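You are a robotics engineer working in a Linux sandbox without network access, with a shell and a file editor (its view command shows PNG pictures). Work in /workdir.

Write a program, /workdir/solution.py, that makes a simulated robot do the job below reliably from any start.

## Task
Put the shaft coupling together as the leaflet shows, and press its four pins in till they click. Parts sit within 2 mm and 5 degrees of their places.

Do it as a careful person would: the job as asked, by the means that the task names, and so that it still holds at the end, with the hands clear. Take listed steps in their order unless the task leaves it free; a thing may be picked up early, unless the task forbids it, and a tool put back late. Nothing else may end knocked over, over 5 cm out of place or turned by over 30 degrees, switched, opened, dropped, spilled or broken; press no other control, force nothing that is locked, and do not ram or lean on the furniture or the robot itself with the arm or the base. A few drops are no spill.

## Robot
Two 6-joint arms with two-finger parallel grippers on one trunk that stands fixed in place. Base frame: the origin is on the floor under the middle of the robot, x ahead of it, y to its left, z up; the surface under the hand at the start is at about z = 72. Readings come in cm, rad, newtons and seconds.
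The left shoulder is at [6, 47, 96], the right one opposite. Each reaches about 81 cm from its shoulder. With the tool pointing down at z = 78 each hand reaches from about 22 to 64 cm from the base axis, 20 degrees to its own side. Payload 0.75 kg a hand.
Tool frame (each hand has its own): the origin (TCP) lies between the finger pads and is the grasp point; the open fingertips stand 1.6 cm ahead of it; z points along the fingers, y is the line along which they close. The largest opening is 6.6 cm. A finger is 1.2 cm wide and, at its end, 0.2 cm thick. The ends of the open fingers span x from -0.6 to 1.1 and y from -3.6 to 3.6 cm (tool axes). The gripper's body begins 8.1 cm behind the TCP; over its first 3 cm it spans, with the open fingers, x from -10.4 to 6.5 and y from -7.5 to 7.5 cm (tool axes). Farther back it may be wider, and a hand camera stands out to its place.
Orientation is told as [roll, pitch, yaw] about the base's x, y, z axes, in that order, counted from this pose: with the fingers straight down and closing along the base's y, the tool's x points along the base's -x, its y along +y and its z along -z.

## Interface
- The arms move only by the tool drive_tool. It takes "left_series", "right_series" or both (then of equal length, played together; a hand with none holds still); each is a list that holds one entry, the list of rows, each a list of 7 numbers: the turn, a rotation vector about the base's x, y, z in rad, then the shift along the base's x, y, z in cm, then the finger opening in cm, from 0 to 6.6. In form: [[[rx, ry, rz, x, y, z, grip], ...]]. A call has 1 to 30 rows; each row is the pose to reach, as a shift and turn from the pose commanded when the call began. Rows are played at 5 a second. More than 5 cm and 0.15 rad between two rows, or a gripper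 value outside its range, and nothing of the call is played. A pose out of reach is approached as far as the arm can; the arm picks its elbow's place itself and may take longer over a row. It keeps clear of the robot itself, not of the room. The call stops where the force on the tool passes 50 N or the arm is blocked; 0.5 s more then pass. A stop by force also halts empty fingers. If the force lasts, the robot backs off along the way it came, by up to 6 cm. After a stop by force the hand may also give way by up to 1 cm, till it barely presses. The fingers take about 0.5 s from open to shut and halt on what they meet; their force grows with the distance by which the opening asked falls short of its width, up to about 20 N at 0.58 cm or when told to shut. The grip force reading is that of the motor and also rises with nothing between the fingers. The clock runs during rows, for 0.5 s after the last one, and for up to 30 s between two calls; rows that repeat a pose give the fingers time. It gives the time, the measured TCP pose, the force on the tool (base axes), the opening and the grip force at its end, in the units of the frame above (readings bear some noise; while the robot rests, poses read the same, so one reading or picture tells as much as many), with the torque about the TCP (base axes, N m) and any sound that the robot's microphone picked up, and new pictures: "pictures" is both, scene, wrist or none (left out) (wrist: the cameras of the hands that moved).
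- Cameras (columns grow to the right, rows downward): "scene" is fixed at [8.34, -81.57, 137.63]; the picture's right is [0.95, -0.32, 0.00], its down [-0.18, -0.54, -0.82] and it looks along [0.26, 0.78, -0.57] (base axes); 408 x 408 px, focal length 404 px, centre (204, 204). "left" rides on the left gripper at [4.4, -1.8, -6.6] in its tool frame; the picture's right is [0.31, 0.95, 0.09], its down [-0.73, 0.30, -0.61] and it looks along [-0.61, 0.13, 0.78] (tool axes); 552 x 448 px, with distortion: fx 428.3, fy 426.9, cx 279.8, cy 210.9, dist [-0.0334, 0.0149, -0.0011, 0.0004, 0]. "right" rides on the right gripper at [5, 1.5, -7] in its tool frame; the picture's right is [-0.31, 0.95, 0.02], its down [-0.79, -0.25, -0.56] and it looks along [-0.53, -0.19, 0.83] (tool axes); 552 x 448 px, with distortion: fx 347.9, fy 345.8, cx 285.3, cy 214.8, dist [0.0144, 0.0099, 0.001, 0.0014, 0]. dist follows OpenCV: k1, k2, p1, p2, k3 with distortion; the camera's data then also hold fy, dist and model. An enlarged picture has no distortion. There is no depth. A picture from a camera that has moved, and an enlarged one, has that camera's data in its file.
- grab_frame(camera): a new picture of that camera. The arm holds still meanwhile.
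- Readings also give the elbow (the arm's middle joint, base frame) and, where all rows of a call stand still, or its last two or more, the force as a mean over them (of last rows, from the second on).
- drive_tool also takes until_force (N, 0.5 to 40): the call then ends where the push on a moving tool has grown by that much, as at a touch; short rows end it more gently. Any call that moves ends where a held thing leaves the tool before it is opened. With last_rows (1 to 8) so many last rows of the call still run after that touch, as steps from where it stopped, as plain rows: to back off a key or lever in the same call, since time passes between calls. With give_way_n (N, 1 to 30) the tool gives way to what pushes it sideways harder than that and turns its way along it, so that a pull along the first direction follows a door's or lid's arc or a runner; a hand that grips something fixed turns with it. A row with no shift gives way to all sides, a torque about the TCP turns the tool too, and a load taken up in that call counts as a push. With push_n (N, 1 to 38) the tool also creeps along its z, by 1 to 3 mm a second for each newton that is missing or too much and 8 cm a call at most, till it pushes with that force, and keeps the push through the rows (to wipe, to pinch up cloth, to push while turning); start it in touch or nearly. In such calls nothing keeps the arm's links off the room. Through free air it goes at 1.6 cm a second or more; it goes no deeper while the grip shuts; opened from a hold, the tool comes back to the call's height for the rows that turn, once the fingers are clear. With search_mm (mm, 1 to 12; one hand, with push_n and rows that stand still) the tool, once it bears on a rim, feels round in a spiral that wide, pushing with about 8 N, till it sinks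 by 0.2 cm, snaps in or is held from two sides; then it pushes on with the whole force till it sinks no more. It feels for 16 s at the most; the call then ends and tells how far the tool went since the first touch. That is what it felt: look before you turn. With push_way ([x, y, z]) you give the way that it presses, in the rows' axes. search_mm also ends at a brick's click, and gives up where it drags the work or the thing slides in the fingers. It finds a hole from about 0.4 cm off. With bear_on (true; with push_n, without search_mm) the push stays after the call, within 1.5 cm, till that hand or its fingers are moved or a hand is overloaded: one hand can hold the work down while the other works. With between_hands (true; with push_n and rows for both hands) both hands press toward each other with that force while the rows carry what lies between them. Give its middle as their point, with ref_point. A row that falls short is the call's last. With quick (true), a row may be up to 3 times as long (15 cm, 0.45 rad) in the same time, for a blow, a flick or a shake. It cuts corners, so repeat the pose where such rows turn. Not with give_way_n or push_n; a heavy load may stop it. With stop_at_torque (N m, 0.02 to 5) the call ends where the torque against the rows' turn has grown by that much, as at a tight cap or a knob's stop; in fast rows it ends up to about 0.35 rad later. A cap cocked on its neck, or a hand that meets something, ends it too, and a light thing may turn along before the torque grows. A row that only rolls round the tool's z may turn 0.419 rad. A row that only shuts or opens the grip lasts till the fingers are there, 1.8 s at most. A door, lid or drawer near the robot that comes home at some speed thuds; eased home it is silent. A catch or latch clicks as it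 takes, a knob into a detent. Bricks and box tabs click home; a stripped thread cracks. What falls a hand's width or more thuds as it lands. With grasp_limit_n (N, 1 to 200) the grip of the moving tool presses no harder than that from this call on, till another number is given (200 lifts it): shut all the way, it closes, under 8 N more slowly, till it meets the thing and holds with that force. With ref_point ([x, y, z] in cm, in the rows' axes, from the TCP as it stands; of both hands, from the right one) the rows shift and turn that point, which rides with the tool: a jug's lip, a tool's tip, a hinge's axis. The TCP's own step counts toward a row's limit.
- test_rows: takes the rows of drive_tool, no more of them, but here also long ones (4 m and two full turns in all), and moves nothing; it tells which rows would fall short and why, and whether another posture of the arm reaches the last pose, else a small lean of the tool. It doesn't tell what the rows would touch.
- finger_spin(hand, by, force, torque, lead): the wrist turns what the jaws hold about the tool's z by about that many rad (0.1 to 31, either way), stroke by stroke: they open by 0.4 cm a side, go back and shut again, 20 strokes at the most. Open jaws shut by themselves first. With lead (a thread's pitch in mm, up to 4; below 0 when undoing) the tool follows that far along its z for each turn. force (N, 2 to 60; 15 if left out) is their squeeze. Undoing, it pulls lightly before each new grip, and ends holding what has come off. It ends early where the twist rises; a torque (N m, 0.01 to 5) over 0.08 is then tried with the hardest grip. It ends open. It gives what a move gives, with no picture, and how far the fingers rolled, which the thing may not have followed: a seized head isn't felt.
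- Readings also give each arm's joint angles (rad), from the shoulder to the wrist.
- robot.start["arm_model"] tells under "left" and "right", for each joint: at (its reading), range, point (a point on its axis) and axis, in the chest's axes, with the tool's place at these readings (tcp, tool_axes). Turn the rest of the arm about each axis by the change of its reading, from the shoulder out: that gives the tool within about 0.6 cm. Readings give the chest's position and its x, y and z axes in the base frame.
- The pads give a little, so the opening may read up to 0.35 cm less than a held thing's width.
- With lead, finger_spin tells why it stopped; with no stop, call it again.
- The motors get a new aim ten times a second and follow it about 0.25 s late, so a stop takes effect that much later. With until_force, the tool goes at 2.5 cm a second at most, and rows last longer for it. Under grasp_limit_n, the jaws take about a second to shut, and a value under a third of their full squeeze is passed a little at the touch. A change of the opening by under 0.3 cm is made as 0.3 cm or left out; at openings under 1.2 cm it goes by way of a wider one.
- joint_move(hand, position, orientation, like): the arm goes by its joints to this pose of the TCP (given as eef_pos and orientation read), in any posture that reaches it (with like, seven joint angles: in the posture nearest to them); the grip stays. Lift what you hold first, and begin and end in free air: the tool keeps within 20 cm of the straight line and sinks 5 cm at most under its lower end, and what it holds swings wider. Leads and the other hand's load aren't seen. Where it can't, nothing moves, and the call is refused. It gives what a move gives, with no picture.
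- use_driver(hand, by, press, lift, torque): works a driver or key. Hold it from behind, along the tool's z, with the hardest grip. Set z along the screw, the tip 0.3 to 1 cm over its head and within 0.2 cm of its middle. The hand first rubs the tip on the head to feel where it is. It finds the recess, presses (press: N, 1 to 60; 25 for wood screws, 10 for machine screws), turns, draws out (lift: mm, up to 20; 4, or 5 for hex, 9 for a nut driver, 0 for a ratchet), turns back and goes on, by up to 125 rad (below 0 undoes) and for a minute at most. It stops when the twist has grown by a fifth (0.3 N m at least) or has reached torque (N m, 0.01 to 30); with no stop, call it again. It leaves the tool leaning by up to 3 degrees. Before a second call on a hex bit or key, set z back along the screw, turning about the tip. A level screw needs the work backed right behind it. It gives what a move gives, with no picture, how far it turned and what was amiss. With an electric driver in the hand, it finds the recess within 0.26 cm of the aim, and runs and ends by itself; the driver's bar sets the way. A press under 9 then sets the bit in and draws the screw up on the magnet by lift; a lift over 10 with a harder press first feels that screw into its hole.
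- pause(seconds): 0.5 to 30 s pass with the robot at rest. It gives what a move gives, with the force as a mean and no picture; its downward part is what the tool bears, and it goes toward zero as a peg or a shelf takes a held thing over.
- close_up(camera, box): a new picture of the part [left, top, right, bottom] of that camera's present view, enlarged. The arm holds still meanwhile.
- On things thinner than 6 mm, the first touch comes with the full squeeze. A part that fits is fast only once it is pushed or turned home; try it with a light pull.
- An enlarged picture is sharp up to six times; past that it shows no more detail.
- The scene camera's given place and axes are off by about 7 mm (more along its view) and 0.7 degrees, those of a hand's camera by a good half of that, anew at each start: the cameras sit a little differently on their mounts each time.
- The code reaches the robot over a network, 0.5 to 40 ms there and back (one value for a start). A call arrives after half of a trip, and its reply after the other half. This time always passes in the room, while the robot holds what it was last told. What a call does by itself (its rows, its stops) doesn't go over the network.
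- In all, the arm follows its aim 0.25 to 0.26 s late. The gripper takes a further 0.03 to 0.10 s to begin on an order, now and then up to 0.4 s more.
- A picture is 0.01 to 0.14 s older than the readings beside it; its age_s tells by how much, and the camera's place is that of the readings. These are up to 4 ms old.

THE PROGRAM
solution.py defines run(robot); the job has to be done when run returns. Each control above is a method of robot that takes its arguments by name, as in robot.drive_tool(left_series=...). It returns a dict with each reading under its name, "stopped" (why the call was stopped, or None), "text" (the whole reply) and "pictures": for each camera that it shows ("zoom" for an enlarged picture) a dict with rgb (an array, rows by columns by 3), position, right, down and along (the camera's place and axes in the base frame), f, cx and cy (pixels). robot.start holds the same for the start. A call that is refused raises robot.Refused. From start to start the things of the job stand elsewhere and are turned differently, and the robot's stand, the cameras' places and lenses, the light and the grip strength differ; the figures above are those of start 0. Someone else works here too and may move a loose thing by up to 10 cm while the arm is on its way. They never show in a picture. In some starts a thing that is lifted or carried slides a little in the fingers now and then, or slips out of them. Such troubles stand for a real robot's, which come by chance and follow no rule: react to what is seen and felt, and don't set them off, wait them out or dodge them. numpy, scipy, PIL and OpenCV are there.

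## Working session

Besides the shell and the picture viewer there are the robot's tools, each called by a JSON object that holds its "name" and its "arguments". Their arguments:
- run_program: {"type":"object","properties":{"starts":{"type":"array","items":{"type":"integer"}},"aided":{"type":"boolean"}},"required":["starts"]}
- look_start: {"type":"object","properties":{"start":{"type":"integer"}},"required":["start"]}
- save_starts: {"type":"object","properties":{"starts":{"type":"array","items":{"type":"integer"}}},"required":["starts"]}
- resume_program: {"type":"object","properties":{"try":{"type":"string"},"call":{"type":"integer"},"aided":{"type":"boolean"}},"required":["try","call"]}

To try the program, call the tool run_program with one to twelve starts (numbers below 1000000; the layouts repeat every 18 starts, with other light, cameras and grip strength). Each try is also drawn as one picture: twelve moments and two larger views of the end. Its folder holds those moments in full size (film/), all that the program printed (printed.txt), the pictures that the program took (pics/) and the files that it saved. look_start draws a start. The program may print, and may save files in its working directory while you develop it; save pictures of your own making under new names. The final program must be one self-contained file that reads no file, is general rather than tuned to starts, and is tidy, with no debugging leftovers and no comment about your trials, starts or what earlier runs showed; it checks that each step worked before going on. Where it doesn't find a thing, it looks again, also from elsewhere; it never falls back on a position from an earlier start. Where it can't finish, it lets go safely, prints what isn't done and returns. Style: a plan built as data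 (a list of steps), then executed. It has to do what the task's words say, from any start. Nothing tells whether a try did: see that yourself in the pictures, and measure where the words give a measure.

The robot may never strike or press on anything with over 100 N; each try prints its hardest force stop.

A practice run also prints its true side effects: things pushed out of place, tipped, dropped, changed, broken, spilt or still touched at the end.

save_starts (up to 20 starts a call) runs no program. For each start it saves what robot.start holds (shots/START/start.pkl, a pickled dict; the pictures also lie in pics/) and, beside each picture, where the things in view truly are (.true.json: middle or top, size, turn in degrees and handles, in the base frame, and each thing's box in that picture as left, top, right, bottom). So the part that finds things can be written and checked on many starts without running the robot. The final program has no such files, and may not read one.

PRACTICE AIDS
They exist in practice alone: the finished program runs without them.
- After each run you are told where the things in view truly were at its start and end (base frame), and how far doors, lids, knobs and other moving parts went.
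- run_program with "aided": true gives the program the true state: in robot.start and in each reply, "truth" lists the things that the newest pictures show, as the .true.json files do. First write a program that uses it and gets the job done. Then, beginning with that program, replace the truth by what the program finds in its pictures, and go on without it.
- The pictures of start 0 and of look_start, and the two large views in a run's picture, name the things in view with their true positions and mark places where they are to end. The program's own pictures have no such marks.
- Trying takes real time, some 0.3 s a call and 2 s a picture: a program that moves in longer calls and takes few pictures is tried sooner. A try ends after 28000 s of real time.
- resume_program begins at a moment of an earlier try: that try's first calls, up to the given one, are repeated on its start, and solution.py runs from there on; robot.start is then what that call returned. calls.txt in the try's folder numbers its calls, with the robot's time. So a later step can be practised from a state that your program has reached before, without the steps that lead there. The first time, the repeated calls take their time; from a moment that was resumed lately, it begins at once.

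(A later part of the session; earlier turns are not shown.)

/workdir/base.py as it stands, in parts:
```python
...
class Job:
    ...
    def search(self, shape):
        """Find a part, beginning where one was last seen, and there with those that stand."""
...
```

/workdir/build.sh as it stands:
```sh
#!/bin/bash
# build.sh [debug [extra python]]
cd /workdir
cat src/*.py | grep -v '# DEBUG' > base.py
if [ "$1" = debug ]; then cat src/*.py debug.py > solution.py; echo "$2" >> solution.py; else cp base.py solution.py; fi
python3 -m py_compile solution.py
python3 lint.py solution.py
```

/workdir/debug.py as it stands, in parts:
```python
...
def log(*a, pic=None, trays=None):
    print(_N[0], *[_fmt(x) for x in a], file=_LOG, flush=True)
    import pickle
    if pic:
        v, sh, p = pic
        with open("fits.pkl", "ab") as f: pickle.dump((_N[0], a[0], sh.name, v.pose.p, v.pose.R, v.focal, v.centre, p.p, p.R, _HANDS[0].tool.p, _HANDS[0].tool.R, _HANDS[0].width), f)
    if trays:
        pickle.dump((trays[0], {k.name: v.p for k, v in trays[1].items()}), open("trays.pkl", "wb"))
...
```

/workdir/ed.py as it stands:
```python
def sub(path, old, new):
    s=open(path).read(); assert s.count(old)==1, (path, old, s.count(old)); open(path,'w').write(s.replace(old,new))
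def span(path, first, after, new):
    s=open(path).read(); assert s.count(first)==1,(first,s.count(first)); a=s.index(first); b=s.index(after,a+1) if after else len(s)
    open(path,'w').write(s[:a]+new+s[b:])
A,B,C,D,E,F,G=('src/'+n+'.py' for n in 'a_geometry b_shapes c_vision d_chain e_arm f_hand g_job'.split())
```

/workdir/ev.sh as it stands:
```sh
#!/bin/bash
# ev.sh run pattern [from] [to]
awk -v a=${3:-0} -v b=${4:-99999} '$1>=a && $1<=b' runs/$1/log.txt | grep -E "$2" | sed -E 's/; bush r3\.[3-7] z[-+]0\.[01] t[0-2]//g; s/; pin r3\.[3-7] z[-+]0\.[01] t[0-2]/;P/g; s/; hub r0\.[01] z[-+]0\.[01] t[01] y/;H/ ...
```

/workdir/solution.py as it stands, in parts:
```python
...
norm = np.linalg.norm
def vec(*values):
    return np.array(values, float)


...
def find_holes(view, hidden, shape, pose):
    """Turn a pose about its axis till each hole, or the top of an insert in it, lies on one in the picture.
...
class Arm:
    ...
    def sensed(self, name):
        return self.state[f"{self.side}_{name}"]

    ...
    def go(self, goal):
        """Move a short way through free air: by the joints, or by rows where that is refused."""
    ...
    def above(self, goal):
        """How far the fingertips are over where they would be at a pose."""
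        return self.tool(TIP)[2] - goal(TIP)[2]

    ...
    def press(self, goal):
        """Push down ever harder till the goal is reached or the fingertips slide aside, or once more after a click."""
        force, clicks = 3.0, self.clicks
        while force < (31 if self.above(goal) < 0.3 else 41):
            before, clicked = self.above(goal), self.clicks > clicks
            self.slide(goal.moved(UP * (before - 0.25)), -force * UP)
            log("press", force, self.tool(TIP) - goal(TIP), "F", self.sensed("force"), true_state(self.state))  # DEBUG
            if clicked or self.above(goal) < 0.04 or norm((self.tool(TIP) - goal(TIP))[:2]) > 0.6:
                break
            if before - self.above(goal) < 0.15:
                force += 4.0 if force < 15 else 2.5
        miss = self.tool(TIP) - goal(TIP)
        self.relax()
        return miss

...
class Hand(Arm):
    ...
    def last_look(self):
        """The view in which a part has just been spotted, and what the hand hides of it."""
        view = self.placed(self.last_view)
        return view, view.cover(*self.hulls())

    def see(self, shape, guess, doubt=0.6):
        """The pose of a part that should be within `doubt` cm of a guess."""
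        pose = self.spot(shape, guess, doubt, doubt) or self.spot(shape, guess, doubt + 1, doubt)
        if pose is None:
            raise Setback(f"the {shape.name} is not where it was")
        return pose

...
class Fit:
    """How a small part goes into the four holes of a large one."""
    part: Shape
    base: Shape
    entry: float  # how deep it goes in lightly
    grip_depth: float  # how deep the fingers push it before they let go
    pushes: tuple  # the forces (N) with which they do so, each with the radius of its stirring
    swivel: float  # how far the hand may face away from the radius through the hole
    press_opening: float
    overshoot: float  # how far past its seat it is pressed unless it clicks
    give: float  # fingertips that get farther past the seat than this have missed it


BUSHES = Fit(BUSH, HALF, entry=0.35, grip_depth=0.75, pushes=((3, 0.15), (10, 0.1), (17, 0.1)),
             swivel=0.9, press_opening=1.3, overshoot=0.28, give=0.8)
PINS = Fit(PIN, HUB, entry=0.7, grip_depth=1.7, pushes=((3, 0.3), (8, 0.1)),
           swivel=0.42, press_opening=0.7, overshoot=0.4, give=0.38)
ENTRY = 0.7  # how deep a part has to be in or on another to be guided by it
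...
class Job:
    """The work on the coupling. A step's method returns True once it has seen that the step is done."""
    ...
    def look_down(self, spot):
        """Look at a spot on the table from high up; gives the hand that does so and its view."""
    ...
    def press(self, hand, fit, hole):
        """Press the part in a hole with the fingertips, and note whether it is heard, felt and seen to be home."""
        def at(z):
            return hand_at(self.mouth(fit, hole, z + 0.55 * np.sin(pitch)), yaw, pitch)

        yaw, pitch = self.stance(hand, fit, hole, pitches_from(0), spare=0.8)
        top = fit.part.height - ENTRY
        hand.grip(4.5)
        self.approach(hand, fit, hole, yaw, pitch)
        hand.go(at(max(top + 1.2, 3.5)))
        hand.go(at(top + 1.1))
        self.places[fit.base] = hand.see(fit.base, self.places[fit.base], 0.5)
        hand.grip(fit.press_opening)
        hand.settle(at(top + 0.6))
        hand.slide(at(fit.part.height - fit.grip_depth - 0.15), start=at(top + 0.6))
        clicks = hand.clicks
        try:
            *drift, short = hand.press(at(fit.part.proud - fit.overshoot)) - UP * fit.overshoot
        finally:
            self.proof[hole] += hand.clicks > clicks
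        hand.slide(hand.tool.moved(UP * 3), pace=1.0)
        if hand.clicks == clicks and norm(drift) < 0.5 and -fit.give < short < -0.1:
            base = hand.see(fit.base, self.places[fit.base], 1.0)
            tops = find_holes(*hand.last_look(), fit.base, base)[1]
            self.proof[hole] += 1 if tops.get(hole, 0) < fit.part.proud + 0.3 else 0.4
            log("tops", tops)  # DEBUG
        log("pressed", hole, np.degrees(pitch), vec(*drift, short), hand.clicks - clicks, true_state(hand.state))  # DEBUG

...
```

```bash
cd /workdir && ./ev.sh 062_start201 "press " 46 103 | cut -c1-150; cat > t23.py <<'EOF'
import re,glob,sys,numpy as np
for f in sorted(glob.glob('runs/0[45][0-9]_*/log.txt')):
    run=f.split('/')[1]
    if run[:3] not in ('045','051','053'): continue
    out=[];tops=None;stage=''
    for l in open(f):
        if '=====' in l: stage=l
        if 'bush' not in stage: continue
        if ' tops ' in l: tops={int(a):float(b) for a,b in re.findall(r'(\d): (?:np.float64\()?([-\d.]+)',l)}
        m=re.search(r'pressed (\d) (\S+) \[(.*?)\]',l)
        if m:
            h=int(m[1]); s=float(m[3].split()[-1])
            z=[float(x) for x in re.findall(r'bush r\S+ z(\S+)',l)]
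            out.append(f"{h}:{s:+.2f}/{(tops or {}).get(h,-1):.2f}/{sum(x>0.15 for x in z)}"); tops=None
    print(run,' '.join(out))
EOF
python3 t23.py
```

```text
60 press 3.00 [-0.02 -0.06 1.14] F [-2.60 -5.10 6.90] T 28.8,-3.4/22/0; bush r3.5 z+0.8 t2; bush r3.5 z+0.9 t1; bush r3.6 z+0.7 t1; bush r3.5 z+0.7 t2
61 press 7.00 [-0.02 -0.06 1.13] F [-0.90 -3.90 11.90] T 28.8,-3.4/22/0; bush r3.5 z+0.8 t2; bush r3.5 z+0.9 t1; bush r3.6 z+0.7 t1; bush r3.5 z+0.7 t
62 press 11.00 [-0.02 -0.06 1.14] F [-1.50 -4.30 13.20] T 28.8,-3.4/22/0; bush r3.5 z+0.8 t2; bush r3.5 z+0.9 t1; bush r3.6 z+0.7 t1; bush r3.5 z+0.7 
63 press 15.00 [0. -0.07 1.09] F [-0.10 -4.90 17.70] T 28.8,-3.4/22/0; bush r3.5 z+0.8 t2; bush r3.5 z+0.9 t1; bush r3.6 z+0.6 t0; bush r3.5 z+0.7 t2
64 press 17.50 [0.01 -0.06 1.] F [-3.00 -7.20 21.00] T 28.8,-3.4/22/0; bush r3.5 z+0.8 t2; bush r3.5 z+0.9 t1; bush r3.5 z+0.5 t0; bush r3.5 z+0.7 t2
65 press 20.00 [-0.01 -0.06 0.57] F [1.90 -0.80 19.60] T 28.8,-3.4/22/0; bush r3.5 z+0.8 t2; bush r3.5 z+0.9 t1; bush r3.5 z+0.7 t2
66 press 20.00 [-0.09 -0.08 0.31] F [-2.80 -7.20 24.90] T 28.8,-3.4/22/0; bush r3.5 z+0.8 t2; bush r3.5 z+0.9 t1; bush r3.5 z+0.7 t2
67 press 20.00 [-0.08 -0.09 0.29] F [0.30 -2.10 27.60] T 28.8,-3.4/22/0; bush r3.5 z+0.8 t2; bush r3.5 z+0.9 t1; bush r3.5 z+0.7 t2
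68 press 22.50 [-0.08 -0.09 0.28] F [-3.40 -8.00 27.90] T 28.8,-3.4/22/0; bush r3.5 z+0.8 t2; bush r3.5 z+0.9 t1; bush r3.5 z-0.2 t0; bush r3.5 z+0.7 
69 press 25.00 [-0.07 -0.08 0.26] F [-4.40 -8.30 39.70] T 28.8,-3.4/22/0; bush r3.5 z+0.8 t2; bush r3.5 z+0.9 t1; bush r3.5 z-0.2 t0; bush r3.5 z+0.7 
70 press 27.50 [-0.08 -0.09 0.28] F [-6.40 -13.50 36.70] T 28.8,-3.4/22/0; bush r3.5 z+0.8 t2; bush r3.5 z+0.9 t1; bush r3.5 z-0.2 t0; bush r3.5 z+0.7
71 press 30.00 [-0.06 -0.1 0.26] F [-3.40 -6.60 43.30] T 28.8,-3.4/22/0; bush r3.5 z+0.8 t2; bush r3.5 z+0.9 t1; bush r3.5 z-0.2 t0; bush r3.5 z+0.7 t
88 press 3.00 [0.06 0.06 1.26] F [0.40 0.70 8.60] T 28.8,-3.4/22/0; bush r3.5 z+0.9 t2; bush r3.5 z+1.0 t1; bush r3.5 z+0.8 t2
89 press 7.00 [0.06 0.06 1.25] F [-0.80 -3.10 10.20] T 28.8,-3.4/22/0; bush r3.5 z+0.9 t1; bush r3.5 z+1.0 t1; bush r3.5 z+0.8 t2
90 press 11.00 [0.08 0.08 1.24] F [-0.10 -2.60 13.20] T 28.8,-3.4/22/0; bush r3.5 z+0.9 t1; bush r3.5 z+1.0 t1; bush r3.5 z+0.8 t2
91 press 15.00 [0.09 0.1 1.23] F [-0.30 -6.30 15.90] T 28.8,-3.4/22/0; bush r3.5 z+0.9 t0; bush r3.5 z+1.0 t1; bush r3.5 z+0.8 t2
92 press 17.50 [0.08 0.07 1.2] F [2.10 -0.40 21.20] T 28.8,-3.4/22/0; bush r3.5 z+0.9 t1; bush r3.5 z+1.0 t1; bush r3.5 z+0.8 t2
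93 press 20.00 [0.09 0.1 1.16] F [-2.10 -6.50 21.80] T 28.8,-3.4/22/0; bush r3.5 z+0.7 t1; bush r3.5 z+0.9 t1; bush r3.5 z+0.7 t2
94 press 22.50 [0.04 0.07 0.82] F [0.60 -2.00 22.90] T 28.8,-3.4/22/0; bush r3.5 z+0.5 t1; bush r3.5 z+1.0 t1; bush r3.5 z+0.8 t2
95 press 22.50 [0.02 0.08 0.63] F [-0.90 -6.90 23.80] T 28.8,-3.4/22/0; bush r3.5 z+0.3 t1; bush r3.5 z+1.0 t1; bush r3.5 z+0.8 t2
96 press 22.50 [0.04 0.09 0.4] F [0.70 0.70 23.30] T 28.8,-3.4/22/0; bush r3.5 z+1.0 t1; bush r3.5 z+0.8 t2
97 press 22.50 [0.04 0.1 0.35] F [-0.20 -5.40 24.90] T 28.8,-3.4/22/0; bush r3.5 z+1.0 t1; bush r3.5 z+0.8 t2
98 press 25.00 [0.03 0.07 0.28] F [0.00 -2.20 27.20] T 28.8,-3.4/22/0; bush r3.5 z+0.9 t1; bush r3.5 z+0.7 t2
99 press 27.50 [0.04 0.06 0.28] F [-3.60 -8.90 32.00] T 28.8,-3.4/22/0; bush r3.5 z+0.9 t1; bush r3.5 z+0.7 t2
100 press 30.00 [0.05 0.06 0.25] F [-0.10 -5.00 36.70] T 28.8,-3.4/22/0; bush r3.5 z+0.9 t1; bush r3.5 z+0.7 t2
045_start126 0:-0.31/-1.00/3 1:-0.30/-1.00/2 2:-0.34/-1.00/1 3:-0.33/-1.00/0
045_start127 0:-0.38/-1.00/3 1:-0.36/-1.00/2 2:-0.31/0.42/1 3:-0.34/-1.00/0
045_start129 0:-0.20/-1.00/3 1:-0.23/-1.00/2 2:-0.51/-1.00/1 3:-0.34/-1.00/0
045_start130 0:-0.29/-1.00/3 1:-0.22/-1.00/2 2:-0.29/-1.00/1 3:-0.31/-1.00/0
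045_start132 0:-0.30/-1.00/3 1:-0.31/-1.00/2 2:-0.36/-1.00/1 3:-0.35/-1.00/0
045_start133 0:-0.36/0.66/2 1:-0.34/-1.00/1 2:-0.34/-1.00/1 3:-0.34/-1.00/0 0:-0.28/-1.00/0
045_start134 0:-0.24/-1.00/3 1:-0.31/-1.00/2 2:-0.29/-1.00/1 3:-0.29/-1.00/0
045_start135 0:-0.33/-1.00/2 1:-0.31/-1.00/1 2:-0.35/-1.00/0 3:-0.32/-1.00/0
045_start136 0:-0.25/-1.00/3 1:-0.29/-1.00/2 2:-0.23/-1.00/1 3:-0.27/-1.00/0 2:-0.31/-1.00/0 2:-0.29/-1.00/0
045_start139 0:+0.04/-1.00/3 1:-0.20/-1.00/2 2:-0.29/-1.00/1 3:+0.04/-1.00/0 0:-0.20/-1.00/0 3:-0.31/-1.00/0
051_start140 0:+0.03/-1.00/3 1:-0.29/-1.00/2 2:-0.30/-1.00/1 3:-0.33/-1.00/0 0:-0.31/-1.00/0
051_start141 0:-0.32/-1.00/3 1:-0.34/-1.00/2 2:-0.29/-1.00/1 3:-0.24/-1.00/0
051_start142 0:-0.29/-1.00/3 1:-0.30/-1.00/2 2:-0.31/-1.00/1 3:-0.29/-1.00/0
051_start143 0:-0.30/-1.00/3 1:+0.02/-1.00/2 2:-0.34/-1.00/1 3:-0.30/-1.00/0 1:-0.32/-1.00/0
051_start144 0:-0.31/-1.00/3 1:-0.36/-1.00/2 2:-0.34/-1.00/1 3:-0.31/-1.00/0
051_start145 0:-0.33/-1.00/3 1:-0.23/-1.00/2 2:-0.29/-1.00/1 3:-0.11/-1.00/0
051_start146 0:-0.28/-1.00/3 1:-0.31/-1.00/2 2:-0.28/-1.00/1 3:-0.32/-1.00/0
051_start147 0:-0.28/-1.00/3 1:-0.30/-1.00/2 2:-0.29/0.50/1 3:-0.30/-1.00/0
051_start148 0:-0.30/-1.00/3 1:-0.35/-1.00/2 2:-0.32/-1.00/1 3:-0.33/-1.00/0
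053_start144 0:-0.24/-1.00/3 1:-0.27/-1.00/2 2:-0.21/-1.00/1 3:-0.20/-1.00/0
053_start149 0:-0.38/-1.00/3 1:-0.40/-1.00/2 2:-0.41/-1.00/1 3:-0.33/-1.00/0
053_start150 0:-0.34/-1.00/3 1:-0.37/-1.00/2 2:-0.39/-1.00/1 3:-0.37/-1.00/0
053_start151 0:-0.33/-1.00/3 1:-0.42/-1.00/2 2:-0.57/-1.00/1 3:-0.33/-1.00/0
053_start152 0:-0.35/-1.00/3 1:-0.32/-1.00/2 2:-0.33/-1.00/1 3:-0.36/-1.00/0
053_start153 0:-0.23/-1.00/3 1:-0.23/-1.00/2 2:-0.27/-1.00/1 3:-0.21/-1.00/0
053_start154 0:-0.30/-1.00/3 1:-0.26/-1.00/2 2:-0.27/-1.00/1 3:-0.34/-1.00/0
053_start155 0:-0.41/-1.00/2 1:-0.25/-1.00/1 2:-0.25/-1.00/1 3:-0.27/-1.00/0
053_start156 0:-0.34/-1.00/3 1:-0.31/0.26/2 2:-0.31/-1.00/1 3:-0.34/-1.00/0
053_start157 0:-0.27/-1.00/3 1:-0.31/-1.00/2 2:-0.32/-1.00/1 3:-0.31/-1.00/0
```

```bash
cd /workdir && cat > t24.py <<'EOF'
import re,glob,sys,numpy as np
for f in sorted(glob.glob('runs/0[45][0-9]_*/log.txt')):
    run=f.split('/')[1]
    if run[:3] not in ('045','051','053'): continue
    stage='';seq=[];res={'bush':[], 'pin':[]};click=False
    for l in open(f):
        if '=====' in l: stage='bush' if 'bush' in l else 'pin'
        m=re.search(r' press (\S+) \[(.*?)\] F \[(.*?)\]',l)
        if m: seq.append((float(m[1]),float(m[2].split()[-1]),float(m[3].split()[-1]),sum(float(x)>0.15 for x in re.findall(stage+r' r\S+ z(\S+)',l))))
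        if ' pressed ' in l or 'SETBACK' in l:
            if seq:
                k=[i for i,s in enumerate(seq) if s[3]<seq[0][3]]
                k=k[0] if k else 0
                res[stage].append(f"{seq[k][0]:.0f}/{max(s[2] for s in seq[:max(k,1)]):.0f}>{seq[-1][0]:.0f}/{max(s[2] for s in seq):.0f}")
            seq=[]
    print(run[9:],' '.join(res['bush']),'|',' '.join(x.split('>')[0] for x in res['pin']))
EOF
python3 t24.py
```

```text
126 7/6>11/13 7/4>7/9 7/8>11/11 7/7>11/13 | 22/22 22/22 15/9 22/22
127 7/5>15/12 15/12>15/12 15/10>15/14 11/13>15/14 | 11/8 15/9 11/6 15/11
129 25/24>30/40 22/24>30/34 25/22>28/32 25/23>25/30 | 25/26 22/21 18/16 15/13
130 20/20>30/39 20/21>30/33 25/24>30/36 22/21>28/36 | 22/22 22/24 25/26 28/30
132 7/4>11/8 11/4>11/9 15/12>15/14 11/8>15/11 | 15/11 15/13 15/14 18/15
133 20/18>20/21 18/13>18/19 25/24>25/26 20/20>20/22 3/2>18/20 | 18/14 22/18 25/25 22/22
134 20/17>30/36 20/14>20/16 11/11>30/34 15/11>15/12 | 22/18 20/19 25/24 22/17
135 3/2>7/5 7/5>7/9 11/6>11/9 3/1>3/6 | 18/18 22/22 18/19 15/12
136 20/21>30/36 15/10>22/31 15/10>30/36 15/14>30/44 3/2>30/35 3/1>25/34 | 15/10 11/6 11/8 7/6
139 18/15>40/48 20/17>30/42 7/9>15/18 15/15>40/49 3/2>30/33 3/2>18/21 | 28/29 22/22 25/26 25/27
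140 15/13>40/46 15/11>15/14 15/12>15/16 15/12>15/17 3/1>15/15 | 15/13 15/14 18/18 18/16
141 28/29>28/33 25/24>25/25 20/19>30/40 25/27>30/35 | 7/7 11/8 15/10 7/7
142 15/10>22/30 15/12>22/24 15/14>25/33 18/17>25/32 | 
143 11/10>15/15 18/16>30/34 18/17>18/17 15/11>18/23 3/0>11/14 | 18/18 18/17 18/16 15/11
144 25/25>30/34 30/27>30/28 22/25>22/25 28/27>28/32 | 20/21 18/14 25/24 18/16
145 15/10>18/19 15/10>30/34 15/10>20/22 15/9>30/32 | 25/26 18/15 18/17 15/13
146 20/20>20/20 15/11>15/12 15/11>20/23 3/2>18/22 15/9>18/20 | 22/22 25/24 22/24 22/22
147 3/4>28/37 7/4>20/24 3/4>18/21 3/2>20/24 | 7/6 15/9 15/10 11/10
148 18/14>18/15 18/17>18/18 15/12>15/14 15/10>15/12 | 18/17 18/15 18/16 15/10
144 28/28>28/32 28/24>28/32 28/27>30/34 25/25>25/25 3/6>30/36 | 22/26 15/13 20/22 22/22
149 20/19>20/19 22/22>22/23 28/29>28/30 25/28>28/28 | 28/26 28/29 25/24 25/28
150 11/8>11/14 15/12>15/13 11/7>11/11 15/12>15/13 | 28/27 22/22 25/27 30/25
151 25/23>25/23 25/24>25/26 22/24>22/24 25/25>25/26 | 18/17 15/12 18/13 18/16
152 25/25>25/25 22/19>22/19 22/23>22/25 25/24>25/28 | 18/16 15/13 18/15 18/17
153 18/14>30/35 15/12>30/34 15/11>30/37 15/13>30/39 | 22/22 25/25 22/23 28/26
154 18/16>18/20 15/12>15/20 15/10>15/18 20/20>20/23 | 25/27 28/31 28/26 28/25
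155 15/9>18/18 11/8>18/20 3/3>7/11 11/7>15/10 | 25/24 22/24 20/19 20/20
156 15/15>18/17 11/10>18/17 18/15>18/15 18/15>18/19 | 18/17 28/29 18/16 22/19
157 7/5>7/6 7/6>7/7 7/6>7/9 7/4>7/8 | 18/17 18/16 18/17 18/16
```

```bash
cd /workdir && cat > /tmp/e.py <<'EOF'
from ed import *
sub(G, '''    give: float  # fingertips that get farther past the seat than this have missed it
''', '''    home: tuple  # the heights over its seat between which the fingertips may stop on a part that is home
''')
sub(G, 'overshoot=0.28, give=0.8)', 'overshoot=0.28, home=(-0.8, 0.3))')
sub(G, 'overshoot=0.4, give=0.38)', 'overshoot=0.4, home=(-0.38, -0.1))')
sub(G, '''        if hand.clicks == clicks and norm(drift) < 0.5 and -fit.give < short < -0.1:
            base = hand.see(fit.base, self.places[fit.base], 1.0)
            tops = find_holes(*hand.last_look(), fit.base, base)[1]
            self.proof[hole] += 1 if tops.get(hole, 0) < fit.part.proud + 0.3 else 0.4
''', '''        if hand.clicks == clicks and norm(drift) < 0.5 and fit.home[0] < short < fit.home[1]:
            base = hand.see(fit.base, self.places[fit.base], 1.0)
            tops = find_holes(*hand.last_look(), fit.base, base)[1]
            felt_deep, seen_low = short < -0.1, tops.get(hole, 0) < fit.part.proud + 0.3
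            self.proof[hole] += (1 if felt_deep else 0.5) * (1 if seen_low else 0.4)
''')
sub(E, '''        while force < (31 if self.above(goal) < 0.3 else 41):
''', '''        while force < (31 if self.above(goal) < 0.3 else 41) and self.sensed("force")[2] < 40:
''')
EOF
PYTHONPATH=. python3 /tmp/e.py && ./build.sh && python3 lint.py solution.py x; python3 - <<'EOF'
import re
# where did the half start and how was it moved in 201
print(open('/workdir/runs/060_start201/printed.txt').read()[:600])
EOF
```

```text
unused set()
long []
press the bushes home: stopped in row 3 (right hand): the force on the tool passed its limit at 50 N (the readings are from after the stop); the commanded pose is now the measured one
Not done: press the bushes home; put the hub on the shaft, its holes over the bushes; set pin 1 into the hub; set pin 2 into the hub; set pin 3 into the hub; set pin 4 into the hub; press the pins in till they click
```

{"name": "run_program", "arguments": {"starts": [201,210,211,212,213,214,215,216,217,218,219]}}

```text
start 201: the program ran to its end; ended at 1027 s after 899 calls; force stops 0; side effects: none; picture: runs/063_start201/film.png
truly, at the start (base frame, cm): coupling half middle [31.8, -9.3, 75.9], turned 25.0 degrees; coupling hub middle [41.2, 9.4, 74.4], turned -23.0 degrees; rubber bush middle [33.7, 21.9, 73.3], turned 150.0 degrees; rubber bush middle [31.0, 18.0, 73.3], turned 114.0 degrees; rubber bush middle [30.0, 12.4, 73.3], turned 82.0 degrees; rubber bush middle [28.2, 4.9, 73.3], turned -136.0 degrees; coupling pin middle [31.0, -24.6, 74.4], turned -150.0 degrees; coupling pin middle [28.5, -36.3, 74.4], turned -71.0 degrees; coupling pin middle [38.5, -27.5, 74.4], turned -22.0 degrees; coupling pin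 middle [38.5, -32.8, 74.4], turned -30.0 degrees; coupling bush tray middle [36.2, 12.5, 72.7], turned -102.0 degrees; flapped carton near flap middle [59.2, -4.5, 83.9], turned to 165.4 degrees (shut 0.0, open 186.0); coupling pin tray middle [33.7, -30.0, 73.0], turned -93.0 degrees; steel sleeve middle [62.3, 28.4, 79.0], turned 103.0 degrees; steel sleeve middle [64.6, 26.9, 79.6], turned 50.0 degrees; steel sleeve middle [68.2, 19.3, 78.7], turned 50.0 degrees
truly, at the end (base frame, cm): coupling half middle [28.8, -4.2, 75.9], turned 19.0 degrees; coupling hub middle [28.8, -4.1, 78.9], turned -71.0 degrees; rubber bush middle [25.7, -2.6, 76.0], turned 109.0 degrees; rubber bush middle [30.3, -1.0, 76.0], turned -138.0 degrees; coupling pin middle [25.7, -2.6, 77.3], turned -56.0 degrees; coupling pin middle [27.3, -7.3, 77.3], turned -34.0 degrees; coupling pin middle [32.0, -5.7, 77.3], turned -64.0 degrees; coupling pin middle [30.4, -1.0, 77.3], turned 8.0 degrees; coupling pin tray middle [33.6, -30.1, 73.0], turned -92.0 degrees; shaft coupling leaflet middle [57.9, -36.9, 85.3], turned -93.0 degrees; coupling bush tray middle [36.2, 12.5, 72.7], turned -102.0 degrees
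truly, parts that move: flapped carton near flap turns from 0 (shut) to 186 (open) degrees: 165.4 at the start, 165.4 to 165.4 on the way, 165.4 at the end; flapped carton right flap turns from 0 (shut) to 178 (open) degrees: 156.8 at the start, 156.8 to 156.8 on the way, 156.8 at the end; flapped carton left flap turns from 0 (shut) to 130 (open) degrees: 126.4 at the start, 126.4 to 126.4 on the way, 126.4 at the end
set bush 2 into the coupling half: the bush is not where it was
The coupling is put together.

start 210: the program ran to its end; ended at 767 s after 701 calls; force stops 0; side effects: none; picture: runs/063_start210/film.png
truly, at the start (base frame, cm): coupling half middle [44.2, -1.1, 75.5], turned 70.0 degrees; coupling hub middle [30.3, -26.9, 74.0], turned 134.0 degrees; rubber bush middle [41.3, -37.6, 72.9], turned -171.0 degrees; rubber bush middle [42.3, -32.8, 72.9], turned -158.0 degrees; rubber bush middle [41.7, -26.7, 72.9], turned -44.0 degrees; rubber bush middle [42.0, -21.8, 72.9], turned -105.0 degrees; coupling pin middle [39.8, 15.6, 74.0], turned -36.0 degrees; coupling pin middle [40.4, 25.7, 74.0], turned -66.0 degrees; coupling pin middle [31.3, 14.7, 74.0], turned -102.0 degrees; coupling pin middle [30.6, 23.3, 74.0], turned -176.0 degrees; coupling bush tray middle [36.4, -27.9, 72.3], turned 88.0 degrees; flapped carton near flap middle [60.3, -2.5, 82.7], turned to 172.4 degrees (shut 0.0, open 186.0); coupling pin tray middle [36.2, 21.0, 72.6], turned 93.0 degrees; shaft coupling leaflet middle [61.0, -35.8, 84.9], turned -91.0 degrees; flapped carton right flap middle [74.2, -15.1, 83.6], turned to 156.8 degrees (shut 0.0, open 178.0)
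truly, at the end (base frame, cm): coupling half middle [34.8, 0.6, 75.5], turned 71.0 degrees; coupling hub middle [34.8, 0.6, 78.5], turned 161.0 degrees; coupling pin middle [33.2, 3.7, 76.9], turned -51.0 degrees; coupling pin middle [37.9, 2.1, 76.9], turned -32.0 degrees; coupling pin middle [31.6, -1.0, 76.9], turned -43.0 degrees; coupling pin middle [36.3, -2.6, 76.9], turned 171.0 degrees; coupling bush tray middle [36.4, -27.9, 72.3], turned 88.0 degrees; coupling pin tray middle [36.1, 21.1, 72.6], turned 94.0 degrees; shaft coupling leaflet middle [61.0, -35.8, 84.9], turned -91.0 degrees; steel sleeve middle [61.3, 33.9, 78.6], turned 93.0 degrees; steel sleeve middle [63.3, 32.0, 79.2], turned 40.0 degrees; steel sleeve middle [43.7, 66.5, 72.8], turned -30.0 degrees; steel sleeve middle [62.1, 27.4, 76.7], turned -87.0 degrees; steel sleeve middle [63.8, 32.3, 76.4], turned 20.0 degrees; steel sleeve middle [66.5, 27.2, 80.7], turned -125.0 degrees; steel sleeve middle [66.1, 28.1, 78.5], turned 11.0 degrees
truly, parts that move: flapped carton near flap turns from 0 (shut) to 186 (open) degrees: 172.4 at the start, 172.4 to 172.4 on the way, 172.4 at the end; flapped carton right flap turns from 0 (shut) to 178 (open) degrees: 156.8 at the start, 156.8 to 156.8 on the way, 156.8 at the end; flapped carton left flap turns from 0 (shut) to 130 (open) degrees: 116.9 at the start, 116.9 to 116.9 on the way, 116.9 at the end
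The coupling is put together.

start 211: the program ran to its end; ended at 871 s after 755 calls; force stops 1, the hardest at 50 N; side effects: none; picture: runs/063_start211/film.png
truly, at the start (base frame, cm): coupling half middle [47.1, -15.3, 75.9], turned -12.0 degrees; coupling hub middle [43.6, 8.0, 74.5], turned -30.0 degrees; rubber bush middle [33.5, 18.4, 73.4], turned 39.0 degrees; rubber bush middle [34.5, 10.7, 73.4], turned 116.0 degrees; rubber bush middle [33.0, 6.6, 73.4], turned -31.0 degrees; rubber bush middle [34.2, 3.0, 73.4], turned 105.0 degrees; coupling pin middle [31.9, -37.5, 74.5], turned -77.0 degrees; coupling pin middle [32.9, -45.5, 74.5], turned -148.0 degrees; coupling pin middle [41.2, -36.5, 74.5], turned -72.0 degrees; coupling pin middle [42.5, -46.1, 74.5], turned 150.0 degrees; coupling pin tray middle [38.6, -43.0, 73.1], turned -90.0 degrees; coupling bush tray middle [40.6, 9.3, 72.8], turned -88.0 degrees; shaft coupling leaflet middle [65.8, -43.2, 85.3], turned -90.0 degrees; flapped carton near flap middle [64.3, -9.2, 81.4], turned to 186.0 degrees (shut 0.0, open 186.0)
truly, at the end (base frame, cm): coupling half middle [29.8, -8.2, 75.9], turned -14.0 degrees; coupling hub middle [29.8, -8.2, 78.9], turned -14.0 degrees; rubber bush middle [26.7, -10.0, 76.0], turned 62.0 degrees; rubber bush middle [32.8, -6.4, 76.0], turned 62.0 degrees; rubber bush middle [28.0, -5.2, 76.0], turned 96.0 degrees; coupling pin middle [26.8, -10.0, 77.3], turned -45.0 degrees; coupling pin middle [28.0, -5.2, 77.3], turned -43.0 degrees; coupling pin middle [31.6, -11.2, 77.3], turned 18.0 degrees; coupling pin middle [32.8, -6.4, 77.3], turned -170.0 degrees; coupling pin tray middle [38.6, -43.0, 73.1], turned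 -90.0 degrees; shaft coupling leaflet middle [65.8, -43.2, 85.3], turned -90.0 degrees; steel sleeve middle [61.8, 22.7, 77.5], turned 50.0 degrees; coupling bush tray middle [40.6, 9.3, 72.8], turned -88.0 degrees
truly, parts that move: flapped carton near flap turns from 0 (shut) to 186 (open) degrees: 186 at the start, 186 to 186 on the way, 186 at the end; flapped carton right flap turns from 0 (shut) to 178 (open) degrees: 159.5 at the start, 159.5 to 159.5 on the way, 159.5 at the end
press the bushes home: stopped in row 3 (right hand): the force on the tool passed its limit at 50 N (the readings are from after the stop); the commanded pose is now the measured one
The coupling is put together.

start 212: the program ran to its end; ended at 761 s after 699 calls; force stops 0; side effects: none; picture: runs/063_start212/film.png
truly, at the start (base frame, cm): coupling half middle [42.5, -7.1, 75.5], turned 65.0 degrees; coupling hub middle [45.8, 14.9, 74.1], turned -6.0 degrees; rubber bush middle [30.5, 23.5, 73.0], turned -105.0 degrees; rubber bush middle [33.7, 17.5, 73.0], turned -131.0 degrees; rubber bush middle [33.8, 14.0, 73.0], turned 173.0 degrees; rubber bush middle [34.4, 4.7, 73.0], turned 149.0 degrees; coupling pin middle [35.9, -22.6, 74.1], turned -68.0 degrees; coupling pin middle [36.6, -31.2, 74.1], turned -82.0 degrees; coupling pin middle [44.7, -20.1, 74.1], turned -137.0 degrees; coupling pin middle [43.8, -31.4, 74.1], turned -156.0 degrees; coupling bush tray middle [39.4, 16.2, 72.4], turned -82.0 degrees; coupling pin tray middle [40.4, -27.8, 72.7], turned -80.0 degrees; flapped carton near flap middle [61.2, -0.7, 83.3], turned to 167.8 degrees (shut 0.0, open 186.0)
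truly, at the end (base frame, cm): coupling half middle [28.9, -2.8, 75.5], turned 65.0 degrees; coupling hub middle [28.9, -2.8, 78.6], turned -25.0 degrees; rubber bush middle [27.6, 0.5, 75.7], turned 142.0 degrees; coupling pin middle [30.1, -6.1, 77.0], turned -14.0 degrees; coupling pin middle [32.2, -1.6, 77.0], turned -72.0 degrees; coupling pin middle [25.6, -4.0, 77.0], turned -129.0 degrees; coupling pin middle [27.7, 0.5, 77.0], turned -92.0 degrees; coupling pin tray middle [40.4, -27.9, 72.7], turned -80.0 degrees; coupling bush tray middle [39.4, 16.2, 72.4], turned -82.0 degrees; steel sleeve middle [59.4, 64.6, 94.2], turned 69.0 degrees; steel sleeve middle [63.6, 36.7, 78.7], turned 88.0 degrees; steel sleeve middle [63.8, 61.2, 92.9], turned -31.0 degrees; steel sleeve middle [65.5, 34.6, 79.2], turned 35.0 degrees; shaft coupling leaflet middle [68.0, -32.8, 85.0], turned -86.0 degrees; steel sleeve middle [65.9, 34.8, 76.5], turned 15.0 degrees; steel sleeve middle [42.9, 72.5, 72.9], turned -85.0 degrees
truly, parts that move: flapped carton near flap turns from 0 (shut) to 186 (open) degrees: 167.8 at the start, 167.8 to 167.8 on the way, 167.8 at the end
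The coupling is put together.

start 213: the program ran to its end; ended at 806 s after 708 calls; force stops 0; side effects: none; picture: runs/063_start213/film.png
truly, at the start (base frame, cm): coupling half middle [48.2, -1.7, 76.5], turned 177.0 degrees; coupling hub middle [44.9, -24.3, 75.1], turned 155.0 degrees; rubber bush middle [32.1, -18.7, 74.0], turned -179.0 degrees; rubber bush middle [30.8, -23.3, 74.0], turned 31.0 degrees; rubber bush middle [30.9, -26.9, 74.0], turned 122.0 degrees; rubber bush middle [32.1, -35.0, 74.0], turned -44.0 degrees; coupling pin middle [37.5, 28.5, 75.1], turned -155.0 degrees; coupling pin middle [35.9, 18.2, 75.1], turned 23.0 degrees; coupling pin middle [45.4, 28.4, 75.1], turned -53.0 degrees; coupling pin middle [43.6, 16.5, 75.1], turned -68.0 degrees; coupling bush tray middle [38.2, -24.8, 73.4], turned -81.0 degrees; coupling pin tray middle [40.7, 22.4, 73.7], turned -94.0 degrees; shaft coupling leaflet middle [64.8, -27.6, 86.0], turned -92.0 degrees; flapped carton near flap middle [66.3, 5.6, 82.7], turned to 181.3 degrees (shut 0.0, open 186.0)
truly, at the end (base frame, cm): coupling half middle [34.8, 0.9, 76.5], turned 172.0 degrees; coupling hub middle [34.8, 0.9, 79.6], turned 172.0 degrees; rubber bush middle [32.7, 3.7, 76.7], turned 166.0 degrees; coupling pin middle [36.9, -1.9, 78.0], turned 177.0 degrees; coupling pin middle [37.6, 3.0, 78.0], turned -56.0 degrees; coupling pin middle [32.0, -1.3, 78.0], turned -147.0 degrees; coupling pin middle [32.7, 3.7, 78.0], turned -86.0 degrees; coupling bush tray middle [38.2, -24.8, 73.4], turned -81.0 degrees; coupling pin tray middle [40.7, 22.4, 73.7], turned -94.0 degrees; shaft coupling leaflet middle [64.8, -27.6, 86.0], turned -92.0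 degrees; steel sleeve middle [67.0, 32.6, 79.7], turned 105.0 degrees; steel sleeve middle [69.4, 31.2, 80.2], turned 51.0 degrees
truly, parts that move: flapped carton near flap turns from 0 (shut) to 186 (open) degrees: 181.3 at the start, 181.3 to 181.3 on the way, 181.3 at the end
The coupling is put together.

start 214: the program ran to its end; ended at 755 s after 684 calls; force stops 0; side effects: none; picture: runs/063_start214/film.png
truly, at the start (base frame, cm): coupling half middle [38.0, -3.9, 76.1], turned -147.0 degrees; coupling hub middle [42.5, 22.5, 74.6], turned 55.0 degrees; rubber bush middle [28.7, 31.5, 73.5], turned 39.0 degrees; rubber bush middle [31.0, 26.2, 73.5], turned 36.0 degrees; rubber bush middle [29.6, 18.4, 73.5], turned 157.0 degrees; rubber bush middle [29.5, 13.3, 73.5], turned 157.0 degrees; coupling pin middle [27.3, -27.8, 74.6], turned 11.0 degrees; coupling pin middle [29.7, -32.4, 74.6], turned 103.0 degrees; coupling pin middle [36.2, -28.1, 74.6], turned 142.0 degrees; coupling pin middle [37.0, -36.7, 74.6], turned -88.0 degrees; coupling bush tray middle [35.5, 22.6, 72.9], turned -94.0 degrees; flapped carton near flap middle [58.4, 3.5, 82.6], turned to 178.3 degrees (shut 0.0, open 186.0); coupling pin tray middle [33.9, -30.6, 73.2], turned -88.0 degrees; steel sleeve middle [65.4, 22.6, 78.8], turned 94.0 degrees; steel sleeve middle [61.8, 29.2, 77.3], turned -87.0 degrees; steel sleeve middle [65.2, 25.8, 78.9], turned 40.0 degrees
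truly, at the end (base frame, cm): coupling half middle [34.5, -0.6, 76.1], turned -146.0 degrees; coupling hub middle [34.4, -0.6, 79.1], turned 34.0 degrees; rubber bush middle [35.1, 2.9, 76.2], turned 156.0 degrees; coupling pin middle [33.8, -4.0, 77.5], turned 27.0 degrees; coupling pin middle [37.9, -1.3, 77.5], turned 86.0 degrees; coupling pin middle [31.0, 0.1, 77.5], turned 116.0 degrees; coupling pin middle [35.1, 2.8, 77.5], turned -46.0 degrees; coupling pin tray middle [33.9, -30.6, 73.2], turned -88.0 degrees; coupling bush tray middle [35.5, 22.6, 72.9], turned -94.0 degrees; shaft coupling leaflet middle [63.6, -29.8, 85.5], turned -84.0 degrees
truly, parts that move: flapped carton near flap turns from 0 (shut) to 186 (open) degrees: 178.3 at the start, 178.3 to 178.3 on the way, 178.3 at the end; flapped carton right flap turns from 0 (shut) to 178 (open) degrees: 165.2 at the start, 165.2 to 165.2 on the way, 165.2 at the end
The coupling is put together.

start 215: the program ran to its end; ended at 854 s after 754 calls; force stops 0; side effects: none; picture: runs/063_start215/film.png
truly, at the start (base frame, cm): coupling half middle [42.2, -3.5, 75.8], turned -153.0 degrees; coupling hub middle [34.9, 21.4, 74.4], turned -169.0 degrees; rubber bush middle [27.1, 29.1, 73.3], turned -18.0 degrees; rubber bush middle [27.1, 22.1, 73.3], turned 42.0 degrees; rubber bush middle [25.3, 18.6, 73.3], turned -5.0 degrees; rubber bush middle [26.3, 10.9, 73.3], turned -70.0 degrees; coupling pin middle [28.5, -21.8, 74.4], turned 13.0 degrees; coupling pin middle [28.4, -34.9, 74.4], turned 98.0 degrees; coupling pin middle [38.5, -25.2, 74.4], turned -79.0 degrees; coupling pin middle [38.2, -34.5, 74.4], turned -122.0 degrees; coupling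 pin tray middle [33.6, -27.8, 73.0], turned -89.0 degrees; coupling bush tray middle [31.7, 20.1, 72.7], turned -94.0 degrees; flapped carton near flap middle [58.6, 1.0, 83.6], turned to 168.2 degrees (shut 0.0, open 186.0); shaft coupling leaflet middle [65.2, -31.4, 85.3], turned -82.0 degrees; steel sleeve middle [57.8, 32.8, 79.0], turned 110.0 degrees; steel sleeve middle [60.3, 31.6, 79.5], turned 57.0 degrees
truly, at the end (base frame, cm): coupling half middle [35.0, -0.2, 75.8], turned -146.0 degrees; coupling hub middle [35.0, -0.2, 78.9], turned -146.0 degrees; rubber bush middle [35.6, 3.2, 76.0], turned -67.0 degrees; coupling pin middle [31.6, 0.4, 77.3], turned -20.0 degrees; coupling pin middle [38.4, -0.9, 77.3], turned 81.0 degrees; coupling pin middle [34.3, -3.7, 77.3], turned -42.0 degrees; coupling pin middle [35.7, 3.2, 77.3], turned -72.0 degrees; coupling pin tray middle [33.6, -27.8, 73.0], turned -89.0 degrees; coupling bush tray middle [31.7, 20.1, 72.7], turned -94.0 degrees; shaft coupling leaflet middle [65.2, -31.4, 85.3], turned -82.0 degrees; steel sleeve middle [64.8, 27.8, 81.1], turned -108.0 degrees; steel sleeve middle [64.7, 24.4, 78.7], turned 56.0 degrees; rusty steel sleeve middle [67.9, 24.0, 81.3], turned -95.0 degrees
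truly, parts that move: flapped carton near flap turns from 0 (shut) to 186 (open) degrees: 168.2 at the start, 168.2 to 168.2 on the way, 168.2 at the end; flapped carton left flap turns from 0 (shut) to 130 (open) degrees: 123.9 at the start, 123.9 to 123.9 on the way, 123.9 at the end
The coupling is put together.

start 216: the program ran to its end; ended at 796 s after 713 calls; force stops 0; side effects: none; picture: runs/063_start216/film.png
truly, at the start (base frame, cm): coupling half middle [32.0, -2.9, 75.8], turned -50.0 degrees; coupling hub middle [37.3, -22.1, 74.4], turned -140.0 degrees; rubber bush middle [24.4, -18.1, 73.3], turned 38.0 degrees; rubber bush middle [27.9, -28.9, 73.3], turned 54.0 degrees; rubber bush middle [28.6, -33.5, 73.3], turned 22.0 degrees; coupling pin middle [32.7, 30.0, 74.4], turned 12.0 degrees; coupling pin middle [34.9, 22.3, 74.4], turned -179.0 degrees; coupling pin middle [43.2, 30.0, 74.4], turned 86.0 degrees; coupling pin middle [45.9, 23.9, 74.4], turned 94.0 degrees; coupling pin tray middle [39.6, 26.4, 73.0], turned -80.0 degrees; coupling bush tray middle [32.2, -25.7, 72.7], turned -78.0 degrees; flapped carton near flap middle [59.3, 5.7, 81.4], turned to 186.0 degrees (shut 0.0, open 186.0); shaft coupling leaflet middle [61.1, -27.6, 85.3], turned -92.0 degrees; steel sleeve middle [65.0, 37.4, 79.0], turned 101.0 degrees; steel sleeve middle [67.3, 35.8, 79.5], turned 48.0 degrees; steel sleeve middle [71.1, 25.0, 78.6], turned 102.0 degrees
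truly, at the end (base frame, cm): coupling half middle [31.8, -3.6, 75.8], turned -48.0 degrees; coupling hub middle [31.8, -3.6, 78.9], turned -138.0 degrees; coupling pin middle [32.0, -0.1, 77.3], turned -26.0 degrees; coupling pin middle [28.3, -3.4, 77.3], turned -159.0 degrees; coupling pin middle [31.6, -7.1, 77.3], turned -174.0 degrees; coupling pin middle [35.3, -3.8, 77.3], turned 100.0 degrees; coupling bush tray middle [32.1, -25.6, 72.7], turned -79.0 degrees; coupling pin tray middle [39.6, 26.4, 73.0], turned -80.0 degrees; shaft coupling leaflet middle [61.1, -27.6, 85.3], turned -92.0 degrees; steel sleeve middle [65.0, 37.4, 79.0], turned 101.0 degrees; steel sleeve middle [67.3, 35.8, 79.5], turned 48.0 degrees; steel sleeve middle [51.3, 68.0, 73.2], turned -65.0 degrees
truly, parts that move: flapped carton near flap turns from 0 (shut) to 186 (open) degrees: 186 at the start, 186 to 186 on the way, 186 at the end; flapped carton left flap turns from 0 (shut) to 130 (open) degrees: 116.8 at the start, 116.8 to 116.8 on the way, 116.8 at the end
The coupling is put together.

start 217: the program ran to its end; ended at 819 s after 713 calls; force stops 0; side effects: none; picture: runs/063_start217/film.png
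truly, at the start (base frame, cm): coupling half middle [45.5, 3.8, 76.8], turned 149.0 degrees; coupling hub middle [46.3, -18.5, 75.3], turned -132.0 degrees; rubber bush middle [33.2, -12.2, 74.2], turned -73.0 degrees; rubber bush middle [35.3, -16.8, 74.2], turned -8.0 degrees; rubber bush middle [35.6, -21.9, 74.2], turned -97.0 degrees; rubber bush middle [35.3, -25.7, 74.2], turned -62.0 degrees; coupling pin middle [36.5, 28.9, 75.3], turned 140.0 degrees; coupling pin middle [38.6, 20.2, 75.3], turned 86.0 degrees; coupling pin middle [42.5, 34.2, 75.3], turned -115.0 degrees; coupling pin middle [47.7, 22.6, 75.3], turned 110.0 degrees; coupling pin tray middle [41.0, 28.0, 73.9], turned -74.0 degrees; flapped carton near flap middle [61.5, 12.3, 83.0], turned to 180.6 degrees (shut 0.0, open 186.0); coupling bush tray middle [40.0, -19.4, 73.6], turned -88.0 degrees; steel sleeve middle [67.3, 34.0, 79.6], turned 82.0 degrees; rusty steel sleeve middle [70.4, 35.2, 82.2], turned -123.0 degrees; steel sleeve middle [67.8, 37.1, 79.6], turned 28.0 degrees
truly, at the end (base frame, cm): coupling half middle [35.2, 0.8, 76.8], turned 146.0 degrees; coupling hub middle [35.2, 0.7, 79.8], turned -124.0 degrees; coupling pin middle [38.6, 1.4, 78.2], turned 162.0 degrees; coupling pin middle [34.5, 4.2, 78.2], turned 70.0 degrees; coupling pin middle [35.9, -2.7, 78.2], turned -154.0 degrees; coupling pin tray middle [41.0, 28.0, 73.9], turned -74.0 degrees; coupling bush tray middle [39.9, -19.4, 73.6], turned -88.0 degrees; steel sleeve middle [65.7, 47.7, 79.9], turned 82.0 degrees; steel sleeve middle [67.3, 45.5, 80.5], turned 29.0 degrees; steel sleeve middle [67.3, 34.0, 79.6], turned 82.0 degrees; steel sleeve middle [67.8, 37.1, 79.6], turned 28.0 degrees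; steel sleeve middle [69.5, 40.0, 82.0], turned -136.0 degrees; shaft coupling leaflet middle [66.0, -21.5, 86.2], turned -85.0 degrees; steel sleeve middle [69.2, 41.0, 79.8], turned 0.0 degrees; steel sleeve middle [67.8, 45.6, 77.7], turned 8.0 degrees; rusty steel sleeve middle [70.4, 35.2, 82.2], turned -123.0 degrees
truly, parts that move: flapped carton near flap turns from 0 (shut) to 186 (open) degrees: 180.6 at the start, 180.6 to 180.6 on the way, 180.6 at the end; flapped carton left flap turns from 0 (shut) to 130 (open) degrees: 130 at the start, 130 to 130 on the way, 130 at the end; flapped carton right flap turns from 0 (shut) to 178 (open) degrees: 178 at the start, 178 to 178 on the way, 178 at the end
The coupling is put together.

start 218: the program ran to its end; ended at 701 s after 678 calls; force stops 0; side effects: none; picture: runs/063_start218/film.png
truly, at the start (base frame, cm): coupling half middle [35.0, -6.2, 75.0], turned -180.0 degrees; coupling hub middle [27.4, -25.7, 73.6], turned -25.0 degrees; rubber bush middle [35.8, -37.0, 72.5], turned 136.0 degrees; rubber bush middle [37.9, -29.4, 72.5], turned -169.0 degrees; rubber bush middle [36.3, -23.4, 72.5], turned 100.0 degrees; rubber bush middle [35.5, -19.2, 72.5], turned 178.0 degrees; coupling pin middle [34.3, 18.9, 73.6], turned 48.0 degrees; coupling pin middle [36.0, 25.7, 73.6], turned 147.0 degrees; coupling pin middle [27.6, 17.1, 73.6], turned 62.0 degrees; coupling pin middle [31.8, 27.1, 73.6], turned -143.0 degrees; coupling pin tray middle [33.2, 22.8, 72.2], turned 78.0 degrees; flapped carton near flap middle [59.5, 1.3, 82.9], turned to 166.7 degrees (shut 0.0, open 186.0); coupling bush tray middle [31.3, -28.3, 71.9], turned 89.0 degrees; shaft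 coupling leaflet middle [62.1, -31.5, 84.5], turned -89.0 degrees; steel sleeve middle [65.6, 27.8, 77.8], turned 87.0 degrees; flapped carton left flap middle [75.1, 9.6, 84.3], turned to 121.5 degrees (shut 0.0, open 130.0)
truly, at the end (base frame, cm): coupling half middle [32.7, -1.9, 75.0], turned 176.0 degrees; coupling hub middle [32.7, -1.9, 78.1], turned -4.0 degrees; coupling pin middle [30.4, 0.7, 76.5], turned 25.0 degrees; coupling pin middle [30.0, -4.2, 76.5], turned 67.0 degrees; coupling pin middle [35.3, 0.4, 76.5], turned 3.0 degrees; coupling pin middle [35.0, -4.6, 76.5], turned -164.0 degrees; coupling bush tray middle [31.3, -28.3, 71.9], turned 89.0 degrees; coupling pin tray middle [33.2, 22.8, 72.2], turned 78.0 degrees; shaft coupling leaflet middle [62.1, -31.5, 84.5], turned -89.0 degrees
truly, parts that move: flapped carton near flap turns from 0 (shut) to 186 (open) degrees: 166.7 at the start, 166.7 to 166.7 on the way, 166.7 at the end; flapped carton left flap turns from 0 (shut) to 130 (open) degrees: 121.5 at the start, 121.5 to 121.5 on the way, 121.5 at the end; flapped carton right flap turns from 0 (shut) to 178 (open) degrees: 161.4 at the start, 161.4 to 161.4 on the way, 161.4 at the end
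The coupling is put together.

start 219: the program ran to its end; ended at 759 s after 723 calls; force stops 0; side effects: none; picture: runs/063_start219/film.png
truly, at the start (base frame, cm): coupling half middle [31.8, -9.3, 75.9], turned 25.0 degrees; coupling hub middle [41.2, 9.4, 74.4], turned -23.0 degrees; rubber bush middle [33.7, 21.9, 73.3], turned 150.0 degrees; rubber bush middle [31.0, 18.0, 73.3], turned 114.0 degrees; rubber bush middle [30.0, 12.4, 73.3], turned 82.0 degrees; rubber bush middle [28.2, 4.9, 73.3], turned -136.0 degrees; coupling pin middle [31.0, -24.6, 74.4], turned -150.0 degrees; coupling pin middle [28.5, -36.3, 74.4], turned -71.0 degrees; coupling pin middle [38.5, -27.4, 74.4], turned -21.0 degrees; coupling pin middle [38.5, -32.8, 74.4], turned -30.0 degrees; coupling bush tray middle [36.2, 12.5, 72.7], turned -102.0 degrees; coupling pin tray middle [33.7, -30.0, 73.0], turned -93.0 degrees; flapped carton near flap middle [59.2, -4.5, 83.9], turned to 165.4 degrees (shut 0.0, open 186.0); shaft coupling leaflet middle [57.9, -36.9, 85.3], turned -93.0 degrees; flapped carton right flap middle [72.5, -17.5, 84.0], turned to 156.8 degrees (shut 0.0, open 178.0)
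truly, at the end (base frame, cm): coupling half middle [28.4, -4.2, 75.9], turned 21.0 degrees; coupling hub middle [28.4, -4.2, 78.9], turned -69.0 degrees; rubber bush middle [29.8, -1.0, 76.0], turned 100.0 degrees; rubber bush middle [31.5, -5.7, 76.0], turned 70.0 degrees; rubber bush middle [25.1, -2.8, 76.0], turned -144.0 degrees; coupling pin middle [25.2, -2.8, 77.3], turned -57.0 degrees; coupling pin middle [26.9, -7.4, 77.3], turned -33.0 degrees; coupling pin middle [31.6, -5.7, 77.3], turned -67.0 degrees; coupling pin middle [29.8, -1.0, 77.3], turned 1.0 degrees; coupling pin tray middle [33.7, -30.1, 73.0], turned -93.0 degrees; shaft coupling leaflet middle [57.9, -36.9, 85.3], turned -93.0 degrees; coupling bush tray middle [36.2, 12.5, 72.7], turned -102.0 degrees; steel sleeve middle [53.2, 68.4, 73.2], turned -79.0 degrees
truly, parts that move: flapped carton near flap turns from 0 (shut) to 186 (open) degrees: 165.4 at the start, 165.4 to 165.4 on the way, 165.4 at the end; flapped carton right flap turns from 0 (shut) to 178 (open) degrees: 156.8 at the start, 156.8 to 156.8 on the way, 156.8 at the end
set pin 1 into the hub: stopped in row 4 (right hand): the held thing left the tool; the commanded pose is now the measured one
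The coupling is put together.
```

```bash
cd /workdir && cmp solution.py runs/063_start217/solution.py && cp solution.py final_063.py && cp solution.py /tmp/look.py && cat >> solution.py <<'EOF'

def run(robot):
    job = Job(robot)
    for h in job.hands: h.go(h.tool)
    hand, view = job.look_down(vec(35, 1, 0))
    for t in robot.grab_frame(camera=hand.side)["truth"]:
        if t["name"] in ("coupling half", "coupling hub", "coupling pin", "rubber bush"): print(t["name"], t["centre"], t["yaw"], t["tilt"])
EOF
```

```text
(no output)
```

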